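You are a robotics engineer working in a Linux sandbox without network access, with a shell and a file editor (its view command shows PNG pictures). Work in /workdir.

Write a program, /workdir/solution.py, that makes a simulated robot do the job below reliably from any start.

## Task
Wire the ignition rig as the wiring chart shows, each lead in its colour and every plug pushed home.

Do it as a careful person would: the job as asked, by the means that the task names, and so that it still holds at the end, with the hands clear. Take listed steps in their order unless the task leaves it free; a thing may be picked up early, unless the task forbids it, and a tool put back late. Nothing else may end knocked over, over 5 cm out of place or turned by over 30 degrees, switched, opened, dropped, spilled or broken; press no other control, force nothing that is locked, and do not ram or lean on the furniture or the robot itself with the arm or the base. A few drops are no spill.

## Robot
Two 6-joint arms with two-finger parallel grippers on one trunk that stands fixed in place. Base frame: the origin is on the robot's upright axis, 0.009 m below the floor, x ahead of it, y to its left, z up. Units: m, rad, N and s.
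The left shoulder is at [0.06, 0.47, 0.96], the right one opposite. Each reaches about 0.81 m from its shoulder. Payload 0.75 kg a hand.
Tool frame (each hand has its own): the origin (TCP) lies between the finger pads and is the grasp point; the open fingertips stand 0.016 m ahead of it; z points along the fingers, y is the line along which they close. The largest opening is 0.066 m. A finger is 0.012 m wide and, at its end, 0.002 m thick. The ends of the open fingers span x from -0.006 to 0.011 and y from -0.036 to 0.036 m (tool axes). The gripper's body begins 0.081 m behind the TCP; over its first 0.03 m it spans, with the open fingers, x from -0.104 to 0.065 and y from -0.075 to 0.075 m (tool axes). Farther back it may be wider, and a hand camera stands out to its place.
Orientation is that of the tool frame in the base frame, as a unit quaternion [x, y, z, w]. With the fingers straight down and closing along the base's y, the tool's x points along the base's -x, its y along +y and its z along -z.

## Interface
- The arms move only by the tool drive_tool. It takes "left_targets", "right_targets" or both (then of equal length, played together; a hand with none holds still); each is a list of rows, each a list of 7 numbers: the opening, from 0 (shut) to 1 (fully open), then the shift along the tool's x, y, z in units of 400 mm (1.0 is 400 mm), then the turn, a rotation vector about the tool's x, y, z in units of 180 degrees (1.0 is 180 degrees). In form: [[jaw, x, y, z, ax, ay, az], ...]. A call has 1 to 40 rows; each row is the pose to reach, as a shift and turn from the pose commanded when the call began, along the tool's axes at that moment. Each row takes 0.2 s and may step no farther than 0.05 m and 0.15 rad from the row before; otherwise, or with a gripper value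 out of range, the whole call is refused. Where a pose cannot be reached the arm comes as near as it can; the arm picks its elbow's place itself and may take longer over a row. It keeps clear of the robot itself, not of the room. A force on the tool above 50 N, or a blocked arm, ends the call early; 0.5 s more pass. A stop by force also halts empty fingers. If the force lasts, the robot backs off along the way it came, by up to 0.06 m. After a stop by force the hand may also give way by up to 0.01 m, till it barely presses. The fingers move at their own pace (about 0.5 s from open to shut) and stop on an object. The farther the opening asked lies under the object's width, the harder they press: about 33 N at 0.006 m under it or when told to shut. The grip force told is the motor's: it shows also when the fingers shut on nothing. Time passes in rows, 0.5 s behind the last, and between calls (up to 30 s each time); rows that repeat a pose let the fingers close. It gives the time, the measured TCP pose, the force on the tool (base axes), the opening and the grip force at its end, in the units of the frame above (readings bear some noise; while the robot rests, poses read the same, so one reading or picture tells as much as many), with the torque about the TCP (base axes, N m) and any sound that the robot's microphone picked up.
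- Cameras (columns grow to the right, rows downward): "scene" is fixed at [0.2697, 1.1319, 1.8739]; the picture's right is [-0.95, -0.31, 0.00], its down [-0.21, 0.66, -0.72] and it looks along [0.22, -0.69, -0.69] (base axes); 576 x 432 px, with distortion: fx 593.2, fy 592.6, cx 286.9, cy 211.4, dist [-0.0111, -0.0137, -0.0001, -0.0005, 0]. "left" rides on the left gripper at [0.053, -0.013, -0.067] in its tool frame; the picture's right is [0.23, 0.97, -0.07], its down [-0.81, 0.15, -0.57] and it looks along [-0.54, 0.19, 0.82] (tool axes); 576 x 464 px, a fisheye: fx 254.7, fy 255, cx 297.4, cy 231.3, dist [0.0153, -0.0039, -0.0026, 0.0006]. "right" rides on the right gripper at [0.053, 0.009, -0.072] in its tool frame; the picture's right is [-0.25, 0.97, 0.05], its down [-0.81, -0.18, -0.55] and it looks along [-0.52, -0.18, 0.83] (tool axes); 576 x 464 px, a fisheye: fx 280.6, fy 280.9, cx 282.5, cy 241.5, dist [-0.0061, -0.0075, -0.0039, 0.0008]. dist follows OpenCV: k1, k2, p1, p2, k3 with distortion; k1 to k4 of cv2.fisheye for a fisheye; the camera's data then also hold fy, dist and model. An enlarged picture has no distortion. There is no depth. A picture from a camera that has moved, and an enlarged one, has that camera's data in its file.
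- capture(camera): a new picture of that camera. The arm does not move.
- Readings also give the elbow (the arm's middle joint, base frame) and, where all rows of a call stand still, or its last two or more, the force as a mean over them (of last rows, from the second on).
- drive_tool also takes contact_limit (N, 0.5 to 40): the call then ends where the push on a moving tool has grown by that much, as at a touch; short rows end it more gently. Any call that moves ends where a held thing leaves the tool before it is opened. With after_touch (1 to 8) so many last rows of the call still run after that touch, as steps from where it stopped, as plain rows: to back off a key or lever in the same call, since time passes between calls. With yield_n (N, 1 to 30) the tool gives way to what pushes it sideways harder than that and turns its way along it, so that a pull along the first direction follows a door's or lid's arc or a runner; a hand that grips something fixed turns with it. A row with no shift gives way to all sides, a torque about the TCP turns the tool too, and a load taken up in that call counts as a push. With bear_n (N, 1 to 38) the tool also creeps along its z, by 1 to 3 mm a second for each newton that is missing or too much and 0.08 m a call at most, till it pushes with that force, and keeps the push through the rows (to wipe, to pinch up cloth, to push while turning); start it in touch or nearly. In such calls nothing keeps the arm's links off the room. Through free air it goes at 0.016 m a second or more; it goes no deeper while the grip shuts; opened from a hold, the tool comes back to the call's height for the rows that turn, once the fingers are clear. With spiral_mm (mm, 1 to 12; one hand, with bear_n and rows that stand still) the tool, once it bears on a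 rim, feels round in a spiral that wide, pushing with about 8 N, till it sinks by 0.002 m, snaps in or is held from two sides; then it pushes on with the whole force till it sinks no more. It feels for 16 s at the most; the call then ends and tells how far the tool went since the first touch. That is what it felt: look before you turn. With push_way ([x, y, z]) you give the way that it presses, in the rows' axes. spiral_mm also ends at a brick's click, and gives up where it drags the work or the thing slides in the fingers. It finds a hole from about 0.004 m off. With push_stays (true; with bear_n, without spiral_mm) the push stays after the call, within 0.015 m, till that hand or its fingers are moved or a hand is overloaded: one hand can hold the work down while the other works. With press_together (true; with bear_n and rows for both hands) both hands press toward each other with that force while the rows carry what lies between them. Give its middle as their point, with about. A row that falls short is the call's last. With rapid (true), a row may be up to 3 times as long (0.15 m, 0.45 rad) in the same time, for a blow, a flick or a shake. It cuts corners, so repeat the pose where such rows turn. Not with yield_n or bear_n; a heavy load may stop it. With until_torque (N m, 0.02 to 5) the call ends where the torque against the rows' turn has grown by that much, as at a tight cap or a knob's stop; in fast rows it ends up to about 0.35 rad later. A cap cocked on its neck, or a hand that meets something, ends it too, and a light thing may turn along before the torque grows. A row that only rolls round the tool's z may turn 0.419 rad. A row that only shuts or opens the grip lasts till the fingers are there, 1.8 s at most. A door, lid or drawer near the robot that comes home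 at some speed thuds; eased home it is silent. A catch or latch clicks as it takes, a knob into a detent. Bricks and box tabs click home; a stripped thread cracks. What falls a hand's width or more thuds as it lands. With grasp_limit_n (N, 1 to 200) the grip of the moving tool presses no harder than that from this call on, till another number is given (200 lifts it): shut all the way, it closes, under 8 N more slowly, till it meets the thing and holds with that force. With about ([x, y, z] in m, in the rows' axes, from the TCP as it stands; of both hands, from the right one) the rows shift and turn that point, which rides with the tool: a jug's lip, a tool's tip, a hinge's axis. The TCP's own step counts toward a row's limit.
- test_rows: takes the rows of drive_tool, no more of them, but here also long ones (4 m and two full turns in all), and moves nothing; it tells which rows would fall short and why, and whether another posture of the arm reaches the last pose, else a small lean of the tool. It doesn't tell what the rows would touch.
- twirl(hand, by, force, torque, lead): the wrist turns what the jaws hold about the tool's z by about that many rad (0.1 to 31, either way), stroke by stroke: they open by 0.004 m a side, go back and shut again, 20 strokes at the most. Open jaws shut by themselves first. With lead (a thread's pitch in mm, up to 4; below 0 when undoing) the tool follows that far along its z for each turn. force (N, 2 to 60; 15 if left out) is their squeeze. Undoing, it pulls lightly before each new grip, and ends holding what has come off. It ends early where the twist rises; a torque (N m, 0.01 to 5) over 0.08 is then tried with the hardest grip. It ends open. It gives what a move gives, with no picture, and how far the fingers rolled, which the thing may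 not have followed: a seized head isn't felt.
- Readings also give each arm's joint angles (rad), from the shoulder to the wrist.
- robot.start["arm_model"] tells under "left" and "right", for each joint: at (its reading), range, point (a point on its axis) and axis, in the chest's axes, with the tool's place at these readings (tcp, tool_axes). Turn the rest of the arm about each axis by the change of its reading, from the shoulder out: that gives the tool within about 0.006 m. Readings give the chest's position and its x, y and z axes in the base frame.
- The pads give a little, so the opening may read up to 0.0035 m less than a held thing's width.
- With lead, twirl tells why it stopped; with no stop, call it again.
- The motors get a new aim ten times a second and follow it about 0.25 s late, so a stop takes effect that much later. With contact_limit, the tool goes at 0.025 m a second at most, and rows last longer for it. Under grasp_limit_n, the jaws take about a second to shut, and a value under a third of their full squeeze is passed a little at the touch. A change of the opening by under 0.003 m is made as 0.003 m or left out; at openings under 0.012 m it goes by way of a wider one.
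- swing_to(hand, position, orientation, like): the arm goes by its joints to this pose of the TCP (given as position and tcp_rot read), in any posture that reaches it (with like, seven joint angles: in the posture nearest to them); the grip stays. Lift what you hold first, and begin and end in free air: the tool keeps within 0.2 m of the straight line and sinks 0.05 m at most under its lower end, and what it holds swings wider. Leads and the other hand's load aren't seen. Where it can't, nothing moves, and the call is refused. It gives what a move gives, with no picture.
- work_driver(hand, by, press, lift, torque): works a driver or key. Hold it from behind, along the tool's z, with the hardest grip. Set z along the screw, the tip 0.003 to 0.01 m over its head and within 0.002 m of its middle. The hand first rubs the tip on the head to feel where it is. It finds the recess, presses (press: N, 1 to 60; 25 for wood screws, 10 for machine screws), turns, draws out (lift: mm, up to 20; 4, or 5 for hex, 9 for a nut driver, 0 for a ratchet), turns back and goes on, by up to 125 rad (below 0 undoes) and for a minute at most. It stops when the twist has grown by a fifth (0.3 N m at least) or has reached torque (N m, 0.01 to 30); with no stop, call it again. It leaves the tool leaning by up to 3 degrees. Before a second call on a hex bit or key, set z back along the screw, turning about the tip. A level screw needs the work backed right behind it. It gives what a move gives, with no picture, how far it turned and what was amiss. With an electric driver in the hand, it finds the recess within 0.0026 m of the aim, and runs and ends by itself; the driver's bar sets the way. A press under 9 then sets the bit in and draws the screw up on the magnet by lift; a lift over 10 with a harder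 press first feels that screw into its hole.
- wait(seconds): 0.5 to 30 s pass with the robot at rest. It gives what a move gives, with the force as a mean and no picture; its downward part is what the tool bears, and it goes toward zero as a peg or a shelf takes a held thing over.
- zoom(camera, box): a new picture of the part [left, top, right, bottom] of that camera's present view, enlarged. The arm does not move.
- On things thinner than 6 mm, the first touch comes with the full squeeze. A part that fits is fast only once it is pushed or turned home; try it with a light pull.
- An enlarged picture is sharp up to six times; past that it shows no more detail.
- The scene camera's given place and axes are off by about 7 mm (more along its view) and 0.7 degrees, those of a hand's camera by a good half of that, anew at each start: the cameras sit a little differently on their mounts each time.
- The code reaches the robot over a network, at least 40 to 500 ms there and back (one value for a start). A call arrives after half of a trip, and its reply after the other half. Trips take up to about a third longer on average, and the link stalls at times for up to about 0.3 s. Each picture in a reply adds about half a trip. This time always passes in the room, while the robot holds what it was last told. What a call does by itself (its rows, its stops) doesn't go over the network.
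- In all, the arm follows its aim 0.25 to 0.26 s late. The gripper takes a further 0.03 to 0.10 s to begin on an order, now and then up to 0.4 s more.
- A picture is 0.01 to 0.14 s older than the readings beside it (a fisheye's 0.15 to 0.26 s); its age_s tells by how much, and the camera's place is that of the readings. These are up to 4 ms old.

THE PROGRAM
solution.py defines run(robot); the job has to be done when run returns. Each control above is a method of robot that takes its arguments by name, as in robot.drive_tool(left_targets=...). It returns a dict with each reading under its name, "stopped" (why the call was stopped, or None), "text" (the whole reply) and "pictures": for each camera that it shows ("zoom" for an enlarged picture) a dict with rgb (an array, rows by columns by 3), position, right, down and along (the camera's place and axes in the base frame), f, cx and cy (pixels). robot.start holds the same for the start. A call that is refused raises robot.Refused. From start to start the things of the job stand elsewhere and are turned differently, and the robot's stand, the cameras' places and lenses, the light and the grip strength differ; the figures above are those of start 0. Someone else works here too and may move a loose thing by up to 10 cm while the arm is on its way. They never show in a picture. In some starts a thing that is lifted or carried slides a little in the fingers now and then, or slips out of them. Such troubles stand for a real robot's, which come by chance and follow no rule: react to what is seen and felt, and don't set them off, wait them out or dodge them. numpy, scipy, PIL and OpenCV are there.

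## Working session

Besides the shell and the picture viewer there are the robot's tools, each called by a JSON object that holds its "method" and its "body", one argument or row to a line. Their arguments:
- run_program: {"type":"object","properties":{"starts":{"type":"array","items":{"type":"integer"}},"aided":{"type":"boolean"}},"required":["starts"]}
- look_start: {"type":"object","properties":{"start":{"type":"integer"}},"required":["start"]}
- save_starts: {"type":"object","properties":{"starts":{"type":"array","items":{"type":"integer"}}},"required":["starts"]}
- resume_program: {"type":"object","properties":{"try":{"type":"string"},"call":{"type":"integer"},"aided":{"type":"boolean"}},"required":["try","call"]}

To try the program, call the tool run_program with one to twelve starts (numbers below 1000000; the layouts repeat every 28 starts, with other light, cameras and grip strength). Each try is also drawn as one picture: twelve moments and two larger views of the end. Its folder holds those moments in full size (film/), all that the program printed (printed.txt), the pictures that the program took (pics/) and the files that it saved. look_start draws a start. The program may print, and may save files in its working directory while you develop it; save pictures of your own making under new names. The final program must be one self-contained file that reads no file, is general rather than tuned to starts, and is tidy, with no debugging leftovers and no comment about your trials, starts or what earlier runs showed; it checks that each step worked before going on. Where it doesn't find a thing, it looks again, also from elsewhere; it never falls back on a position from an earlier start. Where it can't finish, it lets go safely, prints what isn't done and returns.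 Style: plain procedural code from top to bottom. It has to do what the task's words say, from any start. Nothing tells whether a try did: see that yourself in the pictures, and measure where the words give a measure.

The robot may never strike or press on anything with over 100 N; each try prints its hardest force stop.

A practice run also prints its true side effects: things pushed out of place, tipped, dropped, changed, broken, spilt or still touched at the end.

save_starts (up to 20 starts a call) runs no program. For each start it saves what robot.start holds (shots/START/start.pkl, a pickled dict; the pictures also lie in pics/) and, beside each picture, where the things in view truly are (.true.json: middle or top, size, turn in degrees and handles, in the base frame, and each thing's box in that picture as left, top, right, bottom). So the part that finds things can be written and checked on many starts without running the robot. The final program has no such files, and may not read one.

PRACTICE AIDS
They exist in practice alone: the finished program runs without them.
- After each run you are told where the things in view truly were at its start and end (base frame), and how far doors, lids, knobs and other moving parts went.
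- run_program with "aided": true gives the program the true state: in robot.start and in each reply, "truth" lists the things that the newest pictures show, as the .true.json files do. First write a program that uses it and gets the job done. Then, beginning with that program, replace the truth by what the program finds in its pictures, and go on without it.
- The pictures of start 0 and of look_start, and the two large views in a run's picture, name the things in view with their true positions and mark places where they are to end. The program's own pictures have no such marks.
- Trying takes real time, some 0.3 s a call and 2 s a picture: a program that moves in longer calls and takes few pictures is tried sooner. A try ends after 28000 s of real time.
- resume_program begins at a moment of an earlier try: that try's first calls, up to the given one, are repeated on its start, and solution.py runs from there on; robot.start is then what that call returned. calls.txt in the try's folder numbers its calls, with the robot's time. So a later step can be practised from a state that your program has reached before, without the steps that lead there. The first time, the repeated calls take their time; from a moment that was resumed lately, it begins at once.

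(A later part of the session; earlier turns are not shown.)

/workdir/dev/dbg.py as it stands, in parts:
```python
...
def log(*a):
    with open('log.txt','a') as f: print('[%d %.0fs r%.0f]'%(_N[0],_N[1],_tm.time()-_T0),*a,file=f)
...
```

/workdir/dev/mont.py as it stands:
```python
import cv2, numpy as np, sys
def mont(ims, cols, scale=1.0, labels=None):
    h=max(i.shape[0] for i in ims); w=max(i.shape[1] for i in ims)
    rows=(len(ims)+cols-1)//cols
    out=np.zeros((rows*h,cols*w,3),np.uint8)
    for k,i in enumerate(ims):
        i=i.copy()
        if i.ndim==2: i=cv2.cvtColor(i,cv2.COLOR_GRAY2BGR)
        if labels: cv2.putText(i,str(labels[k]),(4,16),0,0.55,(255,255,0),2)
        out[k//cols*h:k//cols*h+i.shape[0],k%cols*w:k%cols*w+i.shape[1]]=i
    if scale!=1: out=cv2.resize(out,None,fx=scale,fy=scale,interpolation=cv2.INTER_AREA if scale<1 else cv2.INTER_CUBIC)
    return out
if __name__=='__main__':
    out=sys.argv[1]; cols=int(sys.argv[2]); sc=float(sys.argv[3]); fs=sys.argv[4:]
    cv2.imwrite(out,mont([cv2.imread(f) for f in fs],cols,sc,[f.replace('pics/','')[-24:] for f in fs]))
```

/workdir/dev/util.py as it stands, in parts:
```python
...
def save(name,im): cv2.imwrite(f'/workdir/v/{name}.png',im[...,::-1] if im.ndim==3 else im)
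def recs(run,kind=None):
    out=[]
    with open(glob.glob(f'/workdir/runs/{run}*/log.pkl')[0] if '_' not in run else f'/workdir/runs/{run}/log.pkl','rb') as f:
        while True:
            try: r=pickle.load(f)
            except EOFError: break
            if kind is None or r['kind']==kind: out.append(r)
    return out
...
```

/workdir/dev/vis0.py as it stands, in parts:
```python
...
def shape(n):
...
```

{"method": "run_program", "body": {
  "starts": [1,2,3,4,7,8,9,13,15,26]
}}

```text
start 1: the program ran to its end; ended at 2176 s after 1109 calls; force stops 0; side effects: none; picture: runs/023_start1/film.png
truly, at the start (base frame, m): red plug lead middle [0.597, 0.514, 0.754]; short black plug middle [0.553, 0.416, 0.758], turned 79.0 degrees; long black plug middle [0.603, 0.4, 0.76], turned 41.0 degrees; red plug lead middle [0.531, 0.48, 0.759]; short black plug middle [0.436, 0.435, 0.758], turned 130.0 degrees; long black plug middle [0.447, 0.41, 0.76], turned 177.0 degrees; red plug lead middle [0.58, -0.252, 0.758]; short black plug middle [0.484, -0.212, 0.757], turned 37.0 degrees; long black plug middle [0.497, -0.172, 0.76], turned -29.0 degrees; red plug lead middle [0.641, -0.251, 0.754]; short black plug middle [0.637, -0.144, 0.757], turned 83.0 degrees; long black plug middle [0.689, -0.148, 0.76], turned 119.0 degrees; blue coil lead middle [0.362, 0.039, 0.754]; short black plug middle [0.32, 0.176, 0.757], turned -156.0 degrees; short black plug middle [0.393, -0.102, 0.757], turned 172.0 degrees; yellow wire middle [0.248, 0.28, 0.751]
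truly, at the end (base frame, m): red plug lead middle [0.541, 0.106, 0.948]; short black plug middle [0.443, 0.066, 0.888], turned -150.0 degrees; long black plug middle [0.601, 0.152, 0.856], turned -67.0 degrees; red plug lead middle [0.567, 0.147, 0.95]; short black plug middle [0.486, 0.071, 0.888], turned 118.0 degrees; long black plug middle [0.59, 0.237, 0.856], turned 59.0 degrees; red plug lead middle [0.58, -0.252, 0.758]; short black plug middle [0.484, -0.212, 0.757], turned 37.0 degrees; long black plug middle [0.497, -0.172, 0.76], turned -29.0 degrees; red plug lead middle [0.641, -0.251, 0.754]; short black plug middle [0.637, -0.144, 0.757], turned 83.0 degrees; long black plug middle [0.689, -0.148, 0.76], turned 119.0 degrees; blue coil lead middle [0.498, 0.107, 0.949]; short black plug middle [0.465, 0.163, 0.898], turned -88.0 degrees; short black plug middle [0.467, 0.046, 0.894], turned -125.0 degrees; yellow wire middle [0.454, 0.225, 0.929]
Not done: the red lead from the cylinder 3 to the far right tower.
Not done: the red lead from the cylinder 4 to the near right tower.
Not done: the green lead from the points to the coil minus.

start 2: the program ran to its end; ended at 2980 s after 1549 calls; force stops 0; side effects: none; picture: runs/023_start2/film.png
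truly, at the start (base frame, m): red plug lead middle [0.731, 0.345, 0.749]; short black plug middle [0.683, 0.251, 0.753], turned 140.0 degrees; long black plug middle [0.725, 0.23, 0.755], turned 86.0 degrees; red plug lead middle [0.538, 0.301, 0.749]; short black plug middle [0.576, 0.199, 0.753], turned 119.0 degrees; long black plug middle [0.616, 0.221, 0.755], turned 55.0 degrees; red plug lead middle [0.434, -0.461, 0.749]; short black plug middle [0.416, -0.355, 0.753], turned 60.0 degrees; long black plug middle [0.469, -0.352, 0.755], turned 128.0 degrees; red plug lead middle [0.614, -0.462, 0.749]; short black plug middle [0.555, -0.361, 0.753], turned 167.0 degrees; long black plug middle [0.64, -0.353, 0.755], turned -50.0 degrees; blue coil lead middle [0.347, -0.084, 0.749]; short black plug middle [0.339, 0.06, 0.753], turned 89.0 degrees; short black plug middle [0.338, -0.23, 0.753], turned 96.0 degrees; yellow wire middle [0.415, 0.291, 0.748]
truly, at the end (base frame, m): red plug lead middle [0.515, -0.152, 0.946]; short black plug middle [0.419, -0.115, 0.886], turned -21.0 degrees; long black plug middle [0.576, -0.208, 0.855], turned 133.0 degrees; red plug lead middle [0.539, 0.296, 0.749]; short black plug middle [0.604, 0.211, 0.753], turned 152.0 degrees; long black plug middle [0.619, 0.224, 0.755], turned 39.0 degrees; red plug lead middle [0.535, -0.108, 0.959]; short black plug middle [0.463, -0.122, 0.886], turned 57.0 degrees; long black plug middle [0.591, -0.122, 0.854], turned 130.0 degrees; red plug lead middle [0.408, 0.055, 0.783]; short black plug middle [0.423, 0.218, 0.76], turned -49.0 degrees; long black plug middle [0.44, -0.018, 0.904], turned -178.0 degrees; blue coil lead middle [0.347, -0.084, 0.749]; short black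 plug middle [0.339, 0.06, 0.753], turned 89.0 degrees; short black plug middle [0.338, -0.23, 0.753], turned 96.0 degrees; yellow wire middle [0.464, 0.249, 0.748]
Not done: the red lead from the cylinder 1 to the far left tower.
Not done: the red lead from the cylinder 2 to the near left tower.
Not done: the blue lead from the coil tower to the centre tower.
Not done: the yellow lead from the feed to the coil plus.

start 3: the program ran to its end; ended at 1807 s after 844 calls; force stops 0; side effects: none; picture: runs/023_start3/film.png
truly, at the start (base frame, m): red plug lead middle [0.53, 0.53, 0.736]; short black plug middle [0.511, 0.417, 0.74], turned 64.0 degrees; long black plug middle [0.586, 0.428, 0.742], turned -148.0 degrees; red plug lead middle [0.37, 0.495, 0.737]; short black plug middle [0.41, 0.399, 0.74], turned -22.0 degrees; long black plug middle [0.46, 0.415, 0.742], turned 59.0 degrees; red plug lead middle [0.56, -0.298, 0.736]; short black plug middle [0.487, -0.219, 0.74], turned 92.0 degrees; long black plug middle [0.528, -0.187, 0.742], turned 169.0 degrees; red plug lead middle [0.705, -0.267, 0.736]; short black plug middle [0.65, -0.174, 0.74], turned 79.0 degrees; long black plug middle [0.698, -0.152, 0.742], turned 156.0 degrees; blue coil lead middle [0.296, 0.209, 0.736]; short black plug middle [0.26, 0.349, 0.74], turned -150.0 degrees; short black plug middle [0.322, 0.067, 0.74], turned -164.0 degrees; yellow wire middle [0.308, 0.441, 0.734]
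truly, at the end (base frame, m): red plug lead middle [0.514, 0.13, 0.939]; short black plug middle [0.418, 0.073, 0.88], turned 148.0 degrees; long black plug middle [0.584, 0.171, 0.845], turned -3.0 degrees; red plug lead middle [0.555, 0.154, 0.916]; short black plug middle [0.464, 0.08, 0.88], turned 117.0 degrees; long black plug middle [0.57, 0.262, 0.845], turned 38.0 degrees; red plug lead middle [0.56, -0.298, 0.736]; short black plug middle [0.487, -0.219, 0.74], turned 92.0 degrees; long black plug middle [0.528, -0.187, 0.742], turned 169.0 degrees; red plug lead middle [0.705, -0.267, 0.736]; short black plug middle [0.65, -0.174, 0.74], turned 79.0 degrees; long black plug middle [0.698, -0.152, 0.742], turned 156.0 degrees; blue coil lead middle [0.465, 0.112, 0.956]; short black plug middle [0.438, 0.178, 0.891], turned -81.0 degrees; short black plug middle [0.444, 0.053, 0.886], turned -179.0 degrees; yellow wire middle [0.439, 0.242, 0.892]
Not done: the red lead from the cylinder 3 to the far right tower.
Not done: the red lead from the cylinder 4 to the near right tower.
Not done: the green lead from the points to the coil minus.

start 4: the program ran to its end; ended at 2370 s after 1072 calls; force stops 0; side effects: none; picture: runs/023_start4/film.png
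truly, at the start (base frame, m): red plug lead middle [0.641, 0.494, 0.737]; short black plug middle [0.568, 0.404, 0.74], turned 39.0 degrees; long black plug middle [0.659, 0.376, 0.743], turned 80.0 degrees; red plug lead middle [0.413, 0.507, 0.737]; short black plug middle [0.451, 0.406, 0.74], turned 145.0 degrees; long black plug middle [0.503, 0.432, 0.743], turned 83.0 degrees; red plug lead middle [0.369, -0.267, 0.737]; short black plug middle [0.418, -0.167, 0.74], turned 71.0 degrees; long black plug middle [0.462, -0.204, 0.743], turned 114.0 degrees; red plug lead middle [0.653, -0.254, 0.737]; short black plug middle [0.652, -0.147, 0.74], turned 51.0 degrees; long black plug middle [0.705, -0.152, 0.743], turned 120.0 degrees; blue coil lead middle [0.281, 0.135, 0.737]; short black plug middle [0.279, 0.28, 0.74], turned -3.0 degrees; short black plug middle [0.275, -0.01, 0.74], turned 129.0 degrees; yellow wire middle [0.333, 0.458, 0.735]
truly, at the end (base frame, m): red plug lead middle [0.499, 0.129, 0.942]; short black plug middle [0.407, 0.088, 0.876], turned 163.0 degrees; long black plug middle [0.576, 0.163, 0.842], turned -88.0 degrees; red plug lead middle [0.548, 0.15, 0.908]; short black plug middle [0.451, 0.09, 0.876], turned 112.0 degrees; long black plug middle [0.572, 0.252, 0.842], turned 40.0 degrees; red plug lead middle [0.369, -0.267, 0.737]; short black plug middle [0.418, -0.167, 0.74], turned 71.0 degrees; long black plug middle [0.462, -0.204, 0.743], turned 114.0 degrees; red plug lead middle [0.653, -0.254, 0.737]; short black plug middle [0.652, -0.147, 0.74], turned 51.0 degrees; long black plug middle [0.705, -0.152, 0.743], turned 120.0 degrees; blue coil lead middle [0.462, 0.117, 0.944]; short black plug middle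 [0.438, 0.186, 0.885], turned -72.0 degrees; short black plug middle [0.43, 0.067, 0.88], turned 130.0 degrees; yellow wire middle [0.445, 0.231, 0.876]
Not done: the red lead from the cylinder 3 to the far right tower.
Not done: the red lead from the cylinder 4 to the near right tower.
Not done: the green lead from the points to the coil minus.

start 7: the program ran to its end; ended at 1833 s after 930 calls; force stops 0; side effects: none; picture: runs/023_start7/film.png
truly, at the start (base frame, m): red plug lead middle [0.65, 0.286, 0.743]; short black plug middle [0.613, 0.187, 0.747], turned 77.0 degrees; long black plug middle [0.663, 0.174, 0.749], turned 56.0 degrees; red plug lead middle [0.643, 0.276, 0.75]; short black plug middle [0.537, 0.249, 0.747], turned -142.0 degrees; long black plug middle [0.565, 0.195, 0.749], turned -147.0 degrees; red plug lead middle [0.353, -0.392, 0.745]; short black plug middle [0.388, -0.285, 0.747], turned 157.0 degrees; long black plug middle [0.468, -0.353, 0.749], turned 106.0 degrees; red plug lead middle [0.6, -0.444, 0.744]; long black plug middle [0.535, -0.344, 0.749], turned 75.0 degrees; blue coil lead middle [0.322, -0.1, 0.744]; short black plug middle [0.346, 0.029, 0.747], turned -4.0 degrees; short black plug middle [0.28, -0.219, 0.747], turned -158.0 degrees; yellow wire middle [0.491, 0.339, 0.742]; yellow bullet plug middle [0.453, 0.251, 0.746], turned 115.0 degrees
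truly, at the end (base frame, m): red plug lead middle [0.65, 0.286, 0.743]; short black plug middle [0.613, 0.187, 0.747], turned 77.0 degrees; long black plug middle [0.663, 0.174, 0.749], turned 56.0 degrees; red plug lead middle [0.643, 0.276, 0.75]; short black plug middle [0.537, 0.249, 0.747], turned -142.0 degrees; long black plug middle [0.565, 0.195, 0.749], turned -147.0 degrees; red plug lead middle [0.492, -0.162, 0.943]; short black plug middle [0.404, -0.123, 0.869], turned 82.0 degrees; long black plug middle [0.543, -0.216, 0.839], turned 178.0 degrees; red plug lead middle [0.512, -0.133, 0.951]; short black plug middle [0.444, -0.132, 0.869], turned 115.0 degrees; long black plug middle [0.562, -0.137, 0.839], turned 155.0 degrees; blue coil lead middle [0.322, -0.1, 0.744]; short black plug middle [0.346, 0.029, 0.747], turned -4.0 degrees; short black plug middle [0.28, -0.219, 0.747], turned -158.0 degrees; yellow wire middle [0.491, 0.339, 0.742]
Not done: the red lead from the cylinder 1 to the far left tower.
Not done: the red lead from the cylinder 2 to the near left tower.
Not done: the blue lead from the coil tower to the centre tower.
Not done: the yellow lead from the feed to the coil plus.

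start 8: the program ran to its end; ended at 3305 s after 1532 calls; force stops 0; side effects: none; picture: runs/023_start8/film.png
truly, at the start (base frame, m): red plug lead middle [0.671, 0.3, 0.738]; short black plug middle [0.653, 0.216, 0.74], turned -12.0 degrees; long black plug middle [0.663, 0.179, 0.742], turned 10.0 degrees; red plug lead middle [0.603, 0.327, 0.738]; short black plug middle [0.503, 0.288, 0.739], turned 115.0 degrees; long black plug middle [0.537, 0.23, 0.742], turned -12.0 degrees; red plug lead middle [0.439, -0.471, 0.738]; short black plug middle [0.357, -0.399, 0.739], turned 47.0 degrees; long black plug middle [0.413, -0.358, 0.742], turned -62.0 degrees; red plug lead middle [0.485, -0.458, 0.738]; short black plug middle [0.489, -0.35, 0.739], turned -5.0 degrees; long black plug middle [0.539, -0.359, 0.742], turned -32.0 degrees; blue coil lead middle [0.307, -0.032, 0.736]; short black plug middle [0.287, 0.112, 0.739], turned 51.0 degrees; short black plug middle [0.323, -0.176, 0.739], turned 145.0 degrees; yellow wire middle [0.368, 0.219, 0.735]
truly, at the end (base frame, m): red plug lead middle [0.463, 0.442, 0.746]; short black plug middle [0.457, 0.36, 0.74], turned 171.0 degrees; long black plug middle [0.482, 0.326, 0.743], turned 174.0 degrees; red plug lead middle [0.484, -0.02, 0.941]; short black plug middle [0.403, -0.059, 0.869], turned -134.0 degrees; long black plug middle [0.578, -0.019, 0.838], turned 125.0 degrees; red plug lead middle [0.512, -0.088, 0.946]; short black plug middle [0.439, -0.108, 0.869], turned 109.0 degrees; long black plug middle [0.564, -0.104, 0.838], turned 154.0 degrees; red plug lead middle [0.486, -0.141, 0.937]; short black plug middle [0.397, -0.101, 0.869], turned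 26.0 degrees; long black plug middle [0.551, -0.189, 0.838], turned 119.0 degrees; blue coil lead middle [0.436, -0.029, 0.954]; short black plug middle [0.451, 0.028, 0.879], turned -109.0 degrees; short black plug middle [0.421, -0.083, 0.875], turned -109.0 degrees; yellow wire middle [0.481, 0.069, 0.897]
Not done: the red lead from the cylinder 1 to the far left tower.

start 9: the program ran to its end; ended at 3361 s after 1386 calls; force stops 0; side effects: none; picture: runs/023_start9/film.png
truly, at the start (base frame, m): red plug lead middle [0.482, 0.387, 0.744]; short black plug middle [0.464, 0.283, 0.748], turned -143.0 degrees; long black plug middle [0.524, 0.28, 0.748], turned 74.0 degrees; red plug lead middle [0.438, 0.346, 0.745]; short black plug middle [0.384, 0.255, 0.746], turned -16.0 degrees; long black plug middle [0.43, 0.237, 0.749], turned 64.0 degrees; red plug lead middle [0.465, -0.407, 0.743]; short black plug middle [0.434, -0.308, 0.746], turned 105.0 degrees; long black plug middle [0.487, -0.296, 0.748], turned 72.0 degrees; red plug lead middle [0.727, -0.314, 0.743]; short black plug middle [0.692, -0.218, 0.746], turned 41.0 degrees; long black plug middle [0.729, -0.201, 0.748], turned 91.0 degrees; blue coil lead middle [0.283, -0.024, 0.743]; short black plug middle [0.305, 0.117, 0.746], turned 21.0 degrees; short black plug middle [0.269, -0.166, 0.746], turned 180.0 degrees; yellow wire middle [0.294, 0.281, 0.742]
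truly, at the end (base frame, m): red plug lead middle [0.48, 0.007, 0.937]; short black plug middle [0.406, -0.044, 0.867], turned 117.0 degrees; long black plug middle [0.545, 0.046, 0.839], turned 103.0 degrees; red plug lead middle [0.478, 0.046, 0.945]; short black plug middle [0.445, -0.037, 0.867], turned 93.0 degrees; long black plug middle [0.529, 0.124, 0.839], turned 98.0 degrees; red plug lead middle [0.511, -0.034, 0.936]; short black plug middle [0.453, -0.076, 0.867], turned 34.0 degrees; long black plug middle [0.561, -0.032, 0.837], turned 141.0 degrees; red plug lead middle [0.437, 0.208, 0.774]; short black plug middle [0.383, 0.104, 0.863], turned -158.0 degrees; long black plug middle [0.346, 0.251, 0.749], turned -31.0 degrees; blue coil lead middle [0.428, -0.011, 0.95]; short black plug middle [0.419, 0.046, 0.876], turned -48.0 degrees; short black plug middle [0.429, -0.06, 0.872], turned -128.0 degrees; yellow wire middle [0.407, 0.095, 0.919]
Not done: the red lead from the cylinder 4 to the near right tower.

start 13: the program ran to its end; ended at 1624 s after 930 calls; force stops 0; side effects: none; picture: runs/023_start13/film.png
truly, at the start (base frame, m): red plug lead middle [0.597, 0.32, 0.739]; short black plug middle [0.563, 0.215, 0.742], turned 64.0 degrees; long black plug middle [0.648, 0.214, 0.745], turned 97.0 degrees; red plug lead middle [0.5, 0.297, 0.739]; short black plug middle [0.451, 0.199, 0.742], turned 66.0 degrees; long black plug middle [0.529, 0.184, 0.745], turned 115.0 degrees; red plug lead middle [0.396, -0.391, 0.739]; short black plug middle [0.393, -0.283, 0.742], turned -148.0 degrees; long black plug middle [0.446, -0.293, 0.745], turned 140.0 degrees; red plug lead middle [0.62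, -0.338, 0.739]; short black plug middle [0.646, -0.217, 0.742], turned 130.0 degrees; long black plug middle [0.746, -0.323, 0.745], turned -33.0 degrees; blue coil lead middle [0.328, 0.028, 0.739]; short black plug middle [0.298, 0.166, 0.742], turned 16.0 degrees; short black plug middle [0.322, -0.114, 0.742], turned 171.0 degrees; yellow wire middle [0.454, 0.318, 0.741]
truly, at the end (base frame, m): red plug lead middle [0.597, 0.32, 0.739]; short black plug middle [0.563, 0.215, 0.742], turned 64.0 degrees; long black plug middle [0.648, 0.214, 0.745], turned 97.0 degrees; red plug lead middle [0.5, 0.297, 0.739]; short black plug middle [0.451, 0.199, 0.742], turned 66.0 degrees; long black plug middle [0.529, 0.184, 0.745], turned 115.0 degrees; red plug lead middle [0.518, -0.098, 0.939]; short black plug middle [0.45, -0.114, 0.865], turned 61.0 degrees; long black plug middle [0.568, -0.101, 0.835], turned 147.0 degrees; red plug lead middle [0.478, -0.17, 0.893]; short black plug middle [0.41, -0.111, 0.865], turned 84.0 degrees; long black plug middle [0.562, -0.182, 0.836], turned 51.0 degrees; blue coil lead middle [0.328, 0.028, 0.739]; short black plug middle [0.298, 0.166, 0.742], turned 16.0 degrees; short black plug middle [0.322, -0.114, 0.742], turned 171.0 degrees; yellow wire middle [0.454, 0.318, 0.741]
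Not done: the red lead from the cylinder 1 to the far left tower.
Not done: the red lead from the cylinder 2 to the near left tower.
Not done: the blue lead from the coil tower to the centre tower.
Not done: the yellow lead from the feed to the coil plus.

start 15: the program ran to its end; ended at 3737 s after 1572 calls; force stops 0; side effects: none; picture: runs/023_start15/film.png
truly, at the start (base frame, m): red plug lead middle [0.537, 0.418, 0.743]; short black plug middle [0.567, 0.317, 0.745], turned -24.0 degrees; long black plug middle [0.598, 0.323, 0.747], turned 46.0 degrees; red plug lead middle [0.528, 0.351, 0.75]; short black plug middle [0.444, 0.294, 0.746], turned -56.0 degrees; long black plug middle [0.457, 0.267, 0.751], turned -48.0 degrees; red plug lead middle [0.528, -0.394, 0.741]; short black plug middle [0.472, -0.302, 0.744], turned 78.0 degrees; long black plug middle [0.519, -0.279, 0.747], turned 131.0 degrees; red plug lead middle [0.598, -0.348, 0.743]; short black plug middle [0.6, -0.241, 0.745], turned 166.0 degrees; long black plug middle [0.659, -0.249, 0.747], turned 162.0 degrees; blue coil lead middle [0.305, -0.067, 0.741]; short black plug middle [0.321, 0.078, 0.744], turned 72.0 degrees; short black plug middle [0.297, -0.213, 0.744], turned 151.0 degrees; yellow wire middle [0.236, 0.28, 0.739]
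truly, at the end (base frame, m): red plug lead middle [0.393, -0.046, 0.831]; short black plug middle [0.307, -0.082, 0.754], turned -3.0 degrees; long black plug middle [0.336, 0.04, 0.76], turned -6.0 degrees; red plug lead middle [0.495, 0.016, 0.963]; short black plug middle [0.408, -0.028, 0.88], turned -15.0 degrees; long black plug middle [0.573, 0.061, 0.848], turned -44.0 degrees; red plug lead middle [0.525, 0.051, 0.943]; short black plug middle [0.452, -0.023, 0.88], turned 109.0 degrees; long black plug middle [0.562, 0.15, 0.849], turned 140.0 degrees; red plug lead middle [0.527, -0.059, 0.965]; short black plug middle [0.458, -0.068, 0.88], turned 87.0 degrees; long black plug middle [0.583, -0.028, 0.847], turned 94.0 degrees; blue coil lead middle [0.437, 0.013, 0.965]; short black plug middle [0.431, 0.073, 0.891], turned -12.0 degrees; short black plug middle [0.433, -0.048, 0.886], turned -150.0 degrees; yellow wire middle [0.419, 0.142, 0.934]
Not done: the red lead from the cylinder 4 to the near right tower.

start 26: the program ran to its end; ended at 1567 s after 869 calls; force stops 0; side effects: none; picture: runs/023_start26/film.png
truly, at the start (base frame, m): red plug lead middle [0.637, 0.234, 0.751]; short black plug middle [0.636, 0.127, 0.754], turned 141.0 degrees; long black plug middle [0.699, 0.136, 0.757], turned 88.0 degrees; red plug lead middle [0.541, 0.228, 0.751]; short black plug middle [0.512, 0.121, 0.754], turned 56.0 degrees; long black plug middle [0.6, 0.123, 0.757], turned 144.0 degrees; red plug lead middle [0.497, -0.507, 0.751]; short black plug middle [0.397, -0.444, 0.754], turned 176.0 degrees; long black plug middle [0.522, -0.38, 0.757], turned 136.0 degrees; red plug lead middle [0.582, -0.564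, 0.751]; short black plug middle [0.548, -0.463, 0.754], turned 89.0 degrees; long black plug middle [0.599, -0.452, 0.757], turned 131.0 degrees; blue coil lead middle [0.349, -0.03, 0.751]; short black plug middle [0.379, 0.111, 0.754], turned 22.0 degrees; short black plug middle [0.323, -0.173, 0.754], turned 130.0 degrees; yellow wire middle [0.364, 0.165, 0.75]
truly, at the end (base frame, m): red plug lead middle [0.637, 0.234, 0.751]; short black plug middle [0.636, 0.127, 0.754], turned 141.0 degrees; long black plug middle [0.699, 0.136, 0.757], turned 88.0 degrees; red plug lead middle [0.541, 0.228, 0.751]; short black plug middle [0.512, 0.121, 0.754], turned 56.0 degrees; long black plug middle [0.6, 0.123, 0.757], turned 144.0 degrees; red plug lead middle [0.562, -0.201, 0.958]; short black plug middle [0.492, -0.211, 0.882], turned 79.0 degrees; long black plug middle [0.615, -0.202, 0.851], turned 142.0 degrees; red plug lead middle [0.546, -0.238, 0.936]; short black plug middle [0.45, -0.205, 0.882], turned -7.0 degrees; long black plug middle [0.605, -0.286, 0.851], turned -112.0 degrees; blue coil lead middle [0.349, -0.03, 0.751]; short black plug middle [0.379, 0.111, 0.754], turned 22.0 degrees; short black plug middle [0.323, -0.173, 0.754], turned 130.0 degrees; yellow wire middle [0.364, 0.165, 0.75]
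Not done: the red lead from the cylinder 1 to the far left tower.
Not done: the red lead from the cylinder 2 to the near left tower.
Not done: the blue lead from the coil tower to the centre tower.
Not done: the yellow lead from the feed to the coil plus.
```

```bash
cd /workdir; for s in 1 2 3 4 7 8 9 13 15 26; do echo "== $s $(grep END runs/023_start$s/log.txt)"; grep -E "TROUBLE|Error" runs/023_start$s/log.txt | sed -E "s/^\[[^]]*\] TROUBLE //; s/'//g; s/next_step, //" | cut -c1-130| sort | uniq -c | sort -rn | head -6; done
```

```text
== 1 [1109 2176s r2471] END real 2471 cpu 150
     54 there is no room to look [find_plug, follow_rig, watch, travel_to_best, best_of]
      2 a plug is not seen at rest [take_hanging, see_hanging, at_rest]
      1 the left arm fell short [plug_in, seat, let_go, draw_back, move]
      1 the arm was stopped: stopped in row 5 (right hand): the held thing left the tool; the commanded pose is now the measured one [hand
== 2 [1549 2980s r3856] END real 3856 cpu 251
     72 there is no room to look [find_plug, follow_rig, watch, travel_to_best, best_of]
      4 the plug in the left hand is not seen [hand_over, take, in_other_hand]
      3 the right arm fell short [lay_down, travel_to_best, travel, move]
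      3 the right arm fell short [bring_one, travel, move]
      3 the hole of the cylinder 4 was not found [plug_in, find_hole]
      2 the left arm fell short [lay_down, travel_to_best, travel, move]
== 3 [844 1807s r1888] END real 1888 cpu 97
     54 there is no room to look [find_plug, follow_rig, watch, travel_to_best, best_of]
== 4 [1072 2370s r2671] END real 2671 cpu 175
     54 there is no room to look [find_plug, follow_rig, watch, travel_to_best, best_of]
      3 a plug is not seen at rest [take_hanging, see_hanging, at_rest]
      1 a plug is no longer where it was seen [pick_up]
      1 a plug could not be gripped deeply enough [pick_up]
== 7 [930 1833s r1817] END real 1817 cpu 101
     72 there is no room to look [find_plug, follow_rig, watch, travel_to_best, best_of]
== 8 [1532 3305s r4508] END real 4508 cpu 357
      8 the left hand did not get hold of its plug [pick_up, close_on]
      6 a plug does not sit well in the hand [next_step]
      2 the hanging plug is not seen [take_hanging, see_hanging]
      2 a plug is not seen at rest [take_hanging, see_hanging, at_rest]
      1 the right hand did not get hold of its plug [hand_over, take, close_on]
      1 the plug in the left hand is not seen [hand_over, take, in_other_hand]
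== 9 [1386 3361s r4327] END real 4327 cpu 349
     11 a plug is not seen at rest [take_hanging, see_hanging, at_rest]
      5 there is no room to take the hanging plug [take_hanging, best_of]
      2 the hanging plug is not seen [take_hanging, see_hanging]
      1 a plug is not seen at rest [take_hanging, take, at_rest]
== 13 [930 1624s r1700] END real 1700 cpu 84
     72 there is no room to look [find_plug, follow_rig, watch, travel_to_best, best_of]
== 15 [1572 3737s r4165] END real 4165 cpu 408
     18 a plug is no longer where it was seen [pick_up]
      1 a plug is not seen at rest [take_hanging, see_hanging, at_rest]
== 26 [869 1567s r1509] END real 1509 cpu 70
     72 there is no room to look [find_plug, follow_rig, watch, travel_to_best, best_of]
```

```bash
cd /workdir/dev && cat > t15.py <<'E'
# for each TROUBLE matching a pattern: show the last view by `first`, and the last two views before it
from util import *
import re
pat,first=sys.argv[2],sys.argv[3];maxn=int(sys.argv[4]) if len(sys.argv)>4 else 3
ims=[];side=190
for d in sorted(glob.glob('/workdir/runs/%s*'%sys.argv[1])):
    ns=[int(l[1:].split()[0]) for l in open(d+'/log.txt') if 'TROUBLE' in l and re.search(pat,l)]
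    if not ns: continue
    V=recs(d.split('/')[-1],'view')
    for n in ns[::max(1,len(ns)//maxn)][:maxn]:
        B=[r for r in V if r['n']<=n]
        for r in [[r for r in B if r['who'][0]==first][-1]]+B[-3:]:
            im=cv2.imdecode(r['view']['rgb'],1);s=side/max(im.shape[:2]);im=cv2.resize(im,None,fx=s,fy=s,interpolation=cv2.INTER_AREA)
            c=np.zeros((side,side,3),np.uint8);c[:im.shape[0],:im.shape[1]]=np.clip(im*1.3,0,255)[:side,:side]
            cv2.putText(c,'%s:%d'%(d.split('start')[-1],r['n']),(3,14),0,.5,(0,255,255),1,cv2.LINE_AA);ims.append(c)
while len(ims)%8: ims.append(ims[0]*0)
save('views',np.vstack([np.hstack(ims[i:i+8]) for i in range(0,len(ims),8)]))
E
python3 t15.py 023 "at rest" see_hanging 3
```

```text
(no output)
```

View /workdir/v/views.png

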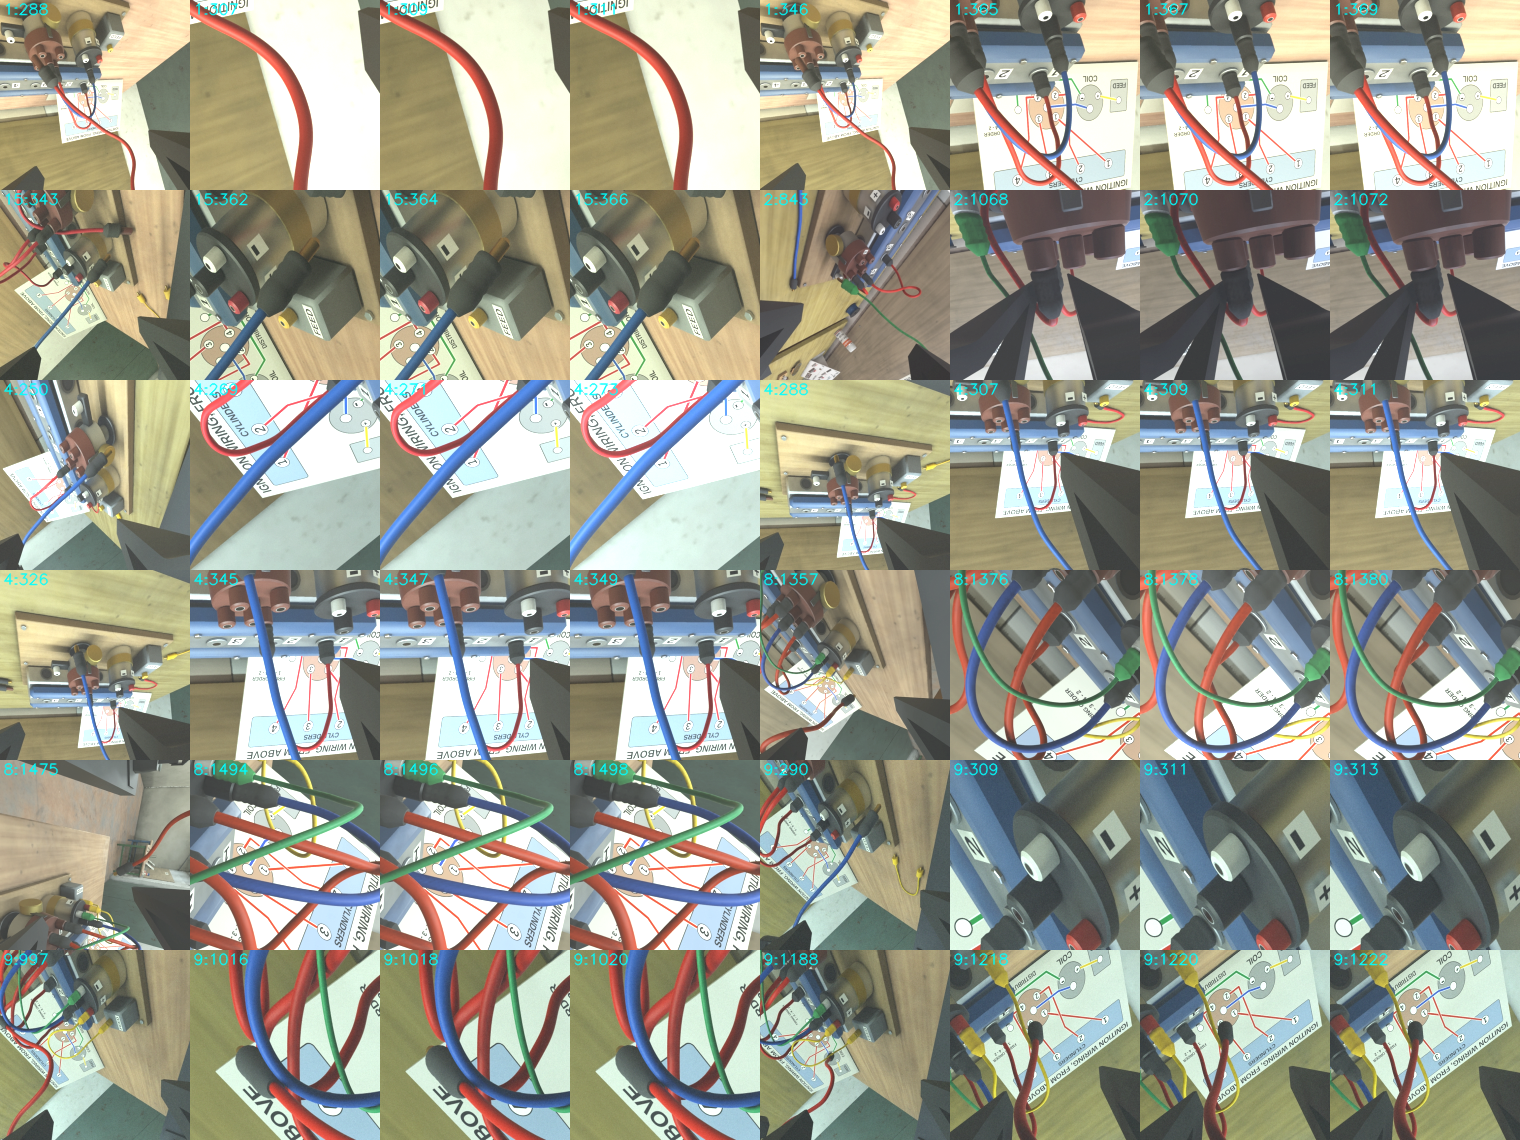

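```bash
cd /workdir && cat > dev/seq.sh <<'E'
#!/bin/bash
# seq.sh RUN from to : very compact step log
grep -Ev "steer|  rest |push_home|PLAN|bear|mouth|hold_up|  rig |find_plug $|recover $|  other|stands${4:+|$4}" /workdir/runs/$1/log.txt | awk -F'[][ ]' -v a=$2 -v b=$3 '$2>=a && $2<=b' | sed -E "s/ [0-9]+s r[0-9]+\]/]/; s/proud.shallow/ps/; s/ tail \(array.*//; s/ [-0-9.]+ [-0-9.]+ [-0-9.]+ phi/ phi/; s/MARK //; s/'//g; s/next_step, //; s/left/L/g; s/right/R/g; s/  +/ /g" | cut -c1-${W:-120} | uniq -f1
E
chmod +x dev/seq.sh; grep -n "MARK wire" runs/023_start9/log.txt | cut -d: -f2 | cut -c1-40 | tr '\n' ' '; grep PLAN runs/023_start9/log.txt | cut -c1-300; dev/seq.sh 023_start9 520 720 | head -60
```

```text
[40 113s r103] MARK wire red [151 390s r487] MARK wire red [233 578s r766] MARK wire blue [372 922s r1226] MARK wire red [493 1230s r1682] MARK wire red [662 1642s r2175] MARK wire yellow [758 1846s r2437] MARK wire green [881 2096s r2784] MARK wire red [1120 2682s r3485] MARK wire red [40 113s r103] PLAN red r:near left tower 65, l:cylinder 2 48 | red r:far left tower 58, l:cylinder 1 48 | blue r:centre tower 65, l:coil tower 65 | red r:far right tower 65, r:cylinder 3 48 | red r:near right tower 65, r:cylinder 4 48 | yellow r:coil plus 65, l:feed 65 | green l:coil minus 65, r:po
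[521] hold R 0.87 phi 66.7 short open 14.0 bite 5.7 ps 19.0 8.6
[529] hold L phi 103.1 short open 5.1 bite 10.3 ps -14.4 3.3
[531] hold L phi 103.1 short open 4.9 bite 10.3 ps -14.4 3.3
[531] hand_over R
[533] hold L phi 103.1 short open 4.9 bite 10.3 ps -14.4 3.3
[541] hold R 0.85 phi 64.3 short open 13.0 bite 14.3 ps 17.0 0.2
[544] hold R 0.92 phi 65.3 short open 13.3 bite 14.8 ps 17.1 -0.4
[544] take_hanging L
[552] hold R 0.95 phi 65.7 short open 13.3 bite 14.9 ps 17.1 -0.5
[556] hold R 0.90 phi 65.8 short open 13.3 bite 14.9 ps 17.1 -0.5
[581] TROUBLE a plug is not seen at rest [take_hanging, see_hanging, at_rest]
[586] hold R 0.89 phi 66.0 short open 13.3 bite 14.9 ps 17.1 -0.5
[586] take_hanging L
[593] hold R 0.95 phi 66.1 short open 13.3 bite 14.8 ps 17.0 -0.4
[597] hangs off red -8.7 -16.9 -26.4
[597] TROUBLE there is no room to take the hanging plug [take_hanging, best_of]
[602] hold R 0.96 phi 66.2 short open 13.3 bite 14.8 ps 17.0 -0.4
[602] take_hanging L
[607] hold R 0.97 phi 66.2 short open 13.3 bite 14.7 ps 17.0 -0.3
[611] hangs off red -8.9 -26.4 -38.5
[611] TROUBLE there is no room to take the hanging plug [take_hanging, best_of]
[616] hold R 0.95 phi 66.3 short open 13.3 bite 14.8 ps 17.0 -0.3
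[616] take_hanging L
[621] hold R 0.95 phi 66.4 short open 13.3 bite 14.8 ps 17.0 -0.4
[625] hangs off red -8.1 -17.3 -27.0
[625] TROUBLE there is no room to take the hanging plug [take_hanging, best_of]
[630] hold R 0.95 phi 66.4 short open 13.3 bite 14.8 ps 17.0 -0.4
[630] take_hanging L
[635] hold R 0.96 phi 66.4 short open 13.3 bite 14.7 ps 17.0 -0.3
[639] hangs off red -4.5 -24.5 -39.3
[639] TROUBLE there is no room to take the hanging plug [take_hanging, best_of]
[644] hold R 0.99 phi 66.4 short open 13.3 bite 14.7 ps 17.0 -0.3
[644] take_hanging L
[648] hold R 0.96 phi 66.5 short open 13.3 bite 14.8 ps 17.0 -0.4
[652] hangs off red -7.2 -24.4 -39.1
[652] TROUBLE there is no room to take the hanging plug [take_hanging, best_of]
[657] hold R 0.96 phi 66.5 short open 13.3 bite 14.7 ps 17.0 -0.3
[657] lay_down R
[662] wire yellow
[667] seen [(yellow, bullet, 0.9), (yellow, bullet, 0.87)]
[667] pick_up L
[677] hold L 0.83 phi 67.6 bullet open 12.7 bite 9.2 ps 16.2 5.2
[680] hold L 0.74 phi 67.3 bullet open 12.7 bite 9.2 ps 16.3 5.2
[680] take_hanging R
[686] hold L 0.83 phi 67.1 bullet open 12.7 bite 9.3 ps 16.3 5.1
[690] hangs off yellow -7.6 7.1 -24.0
[703] hold R 0.97 phi 64.5 bullet open 12.7 bite 14.8 ps 16.9 -0.3
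[703] bring_both R coil plus
[705] plug_in R coil plus
[707] hold R 0.96 phi 64.4 bullet open 12.7 bite 14.9 ps 17.0 -0.4
[713] hold R 0.94 phi 63.9 bullet open 12.7 bite 14.9 ps 17.0 -0.3
[715] hold R 0.98 phi 63.8 bullet open 12.7 bite 14.8 ps 17.0 -0.3
[716] TEXT [heard: snap]
```

```bash
cd /workdir && dev/seq.sh 023_start8 1 1532 'hold |snap|seen \[|hangs|plug_in|bring|hand_over [lr]|take_hanging [lr]' | awk '{printf "%s; ", $0}' | sed -E 's/ \[[a-z_, ]+\]//g; s/TROUBLE //g' | cut -c1-2600; echo; dev/seq.sh 023_start8 40 150 | head -30
```

```text
[40] wire red; [46] pick_up L; [162] wire red; [167] pick_up L; [328] wire blue; [338] pick_up L; [454] wire red; [459] pick_up R; [574] wire red; [579] pick_up R; [704] wire yellow; [709] pick_up L; [850] wire green; [855] pick_up R; [959] inspect ; [980] INSPECTED 12 set(); [980] wire red; [985] pick_up L; [1126] let_hang ; [1128] a plug does not sit well in the hand; [1182] let_hang ; [1184] a plug does not sit well in the hand; [1217] let_hang ; [1219] a plug does not sit well in the hand; [1225] lay_down L; [1230] inspect ; [1252] INSPECTED 12 set(); [1252] wire red; [1263] pick_up L; [1309] let_hang ; [1311] a plug does not sit well in the hand; [1381] a plug is not seen at rest; [1428] let_hang ; [1430] a plug does not sit well in the hand; [1462] let_hang ; [1464] a plug does not sit well in the hand; [1499] a plug is not seen at rest; [1504] lay_down L; [1511] inspect ; [1532] INSPECTED 12 set(); [1532] END real 4508 cpu 357; 

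[40] wire red
[46] seen [(red, long, 0.93), (red, short, 0.91), (red, long, 0.86)]
[46] pick_up L
[56] hold L 0.97 phi 55.2 long open 19.5 bite 4.3 ps 22.2 10.4
[59] hold L 0.95 phi 54.8 long open 19.5 bite 4.5 ps 22.2 10.2
[59] hand_over R
[62] hold L 0.92 phi 54.9 long open 19.5 bite 4.7 ps 22.1 10.0
[74] hold R phi 103.1 long open 9.6 bite 10.7 ps -18.1 2.9
[76] hold R phi 103.1 long open 9.1 bite 10.7 ps -18.1 2.9
[76] hand_over L
[78] hold R phi 103.1 long open 9.1 bite 10.7 ps -18.1 2.9
[86] hold L 0.78 phi 51.0 long open 19.5 bite 11.2 ps 18.7 3.5
[89] hold L 0.99 phi 48.0 long open 19.5 bite 13.7 ps 17.6 0.9
[89] take_hanging R
[99] hold L 0.96 phi 48.9 long open 19.0 bite 14.5 ps 17.5 0.1
[103] hangs off red 54.2 -76.0 -4.4
[117] hold R 0.99 phi 64.9 short open 13.8 bite 13.2 ps 16.8 1.2
[117] bring_both R near L tower
[119] plug_in R near L tower
[121] hold R 0.98 phi 64.7 short open 15.1 bite 13.5 ps 16.7 1.0
[127] hold R 0.98 phi 63.9 short open 15.1 bite 13.7 ps 16.7 0.8
[131] hold R 0.97 phi 63.9 short open 15.1 bite 13.7 ps 16.7 0.8
[133] hold R 0.97 phi 64.0 short open 15.1 bite 13.7 ps 16.7 0.9
[134] TEXT [heard: snap]
[139] plug_in L cylinder 2
[141] hold L 0.90 phi 51.1 long open 20.0 bite 15.7 ps 17.3 -1.0
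[147] hold L 0.88 phi 50.7 long open 20.0 bite 16.2 ps 17.1 -1.5
[149] hold L 0.91 phi 49.6 long open 20.0 bite 16.3 ps 17.1 -1.7
```

```bash
cd /workdir/dev && python3 t15.py 023 "get hold|no longer|deeply" survey 3
```

```text
(no output)
```

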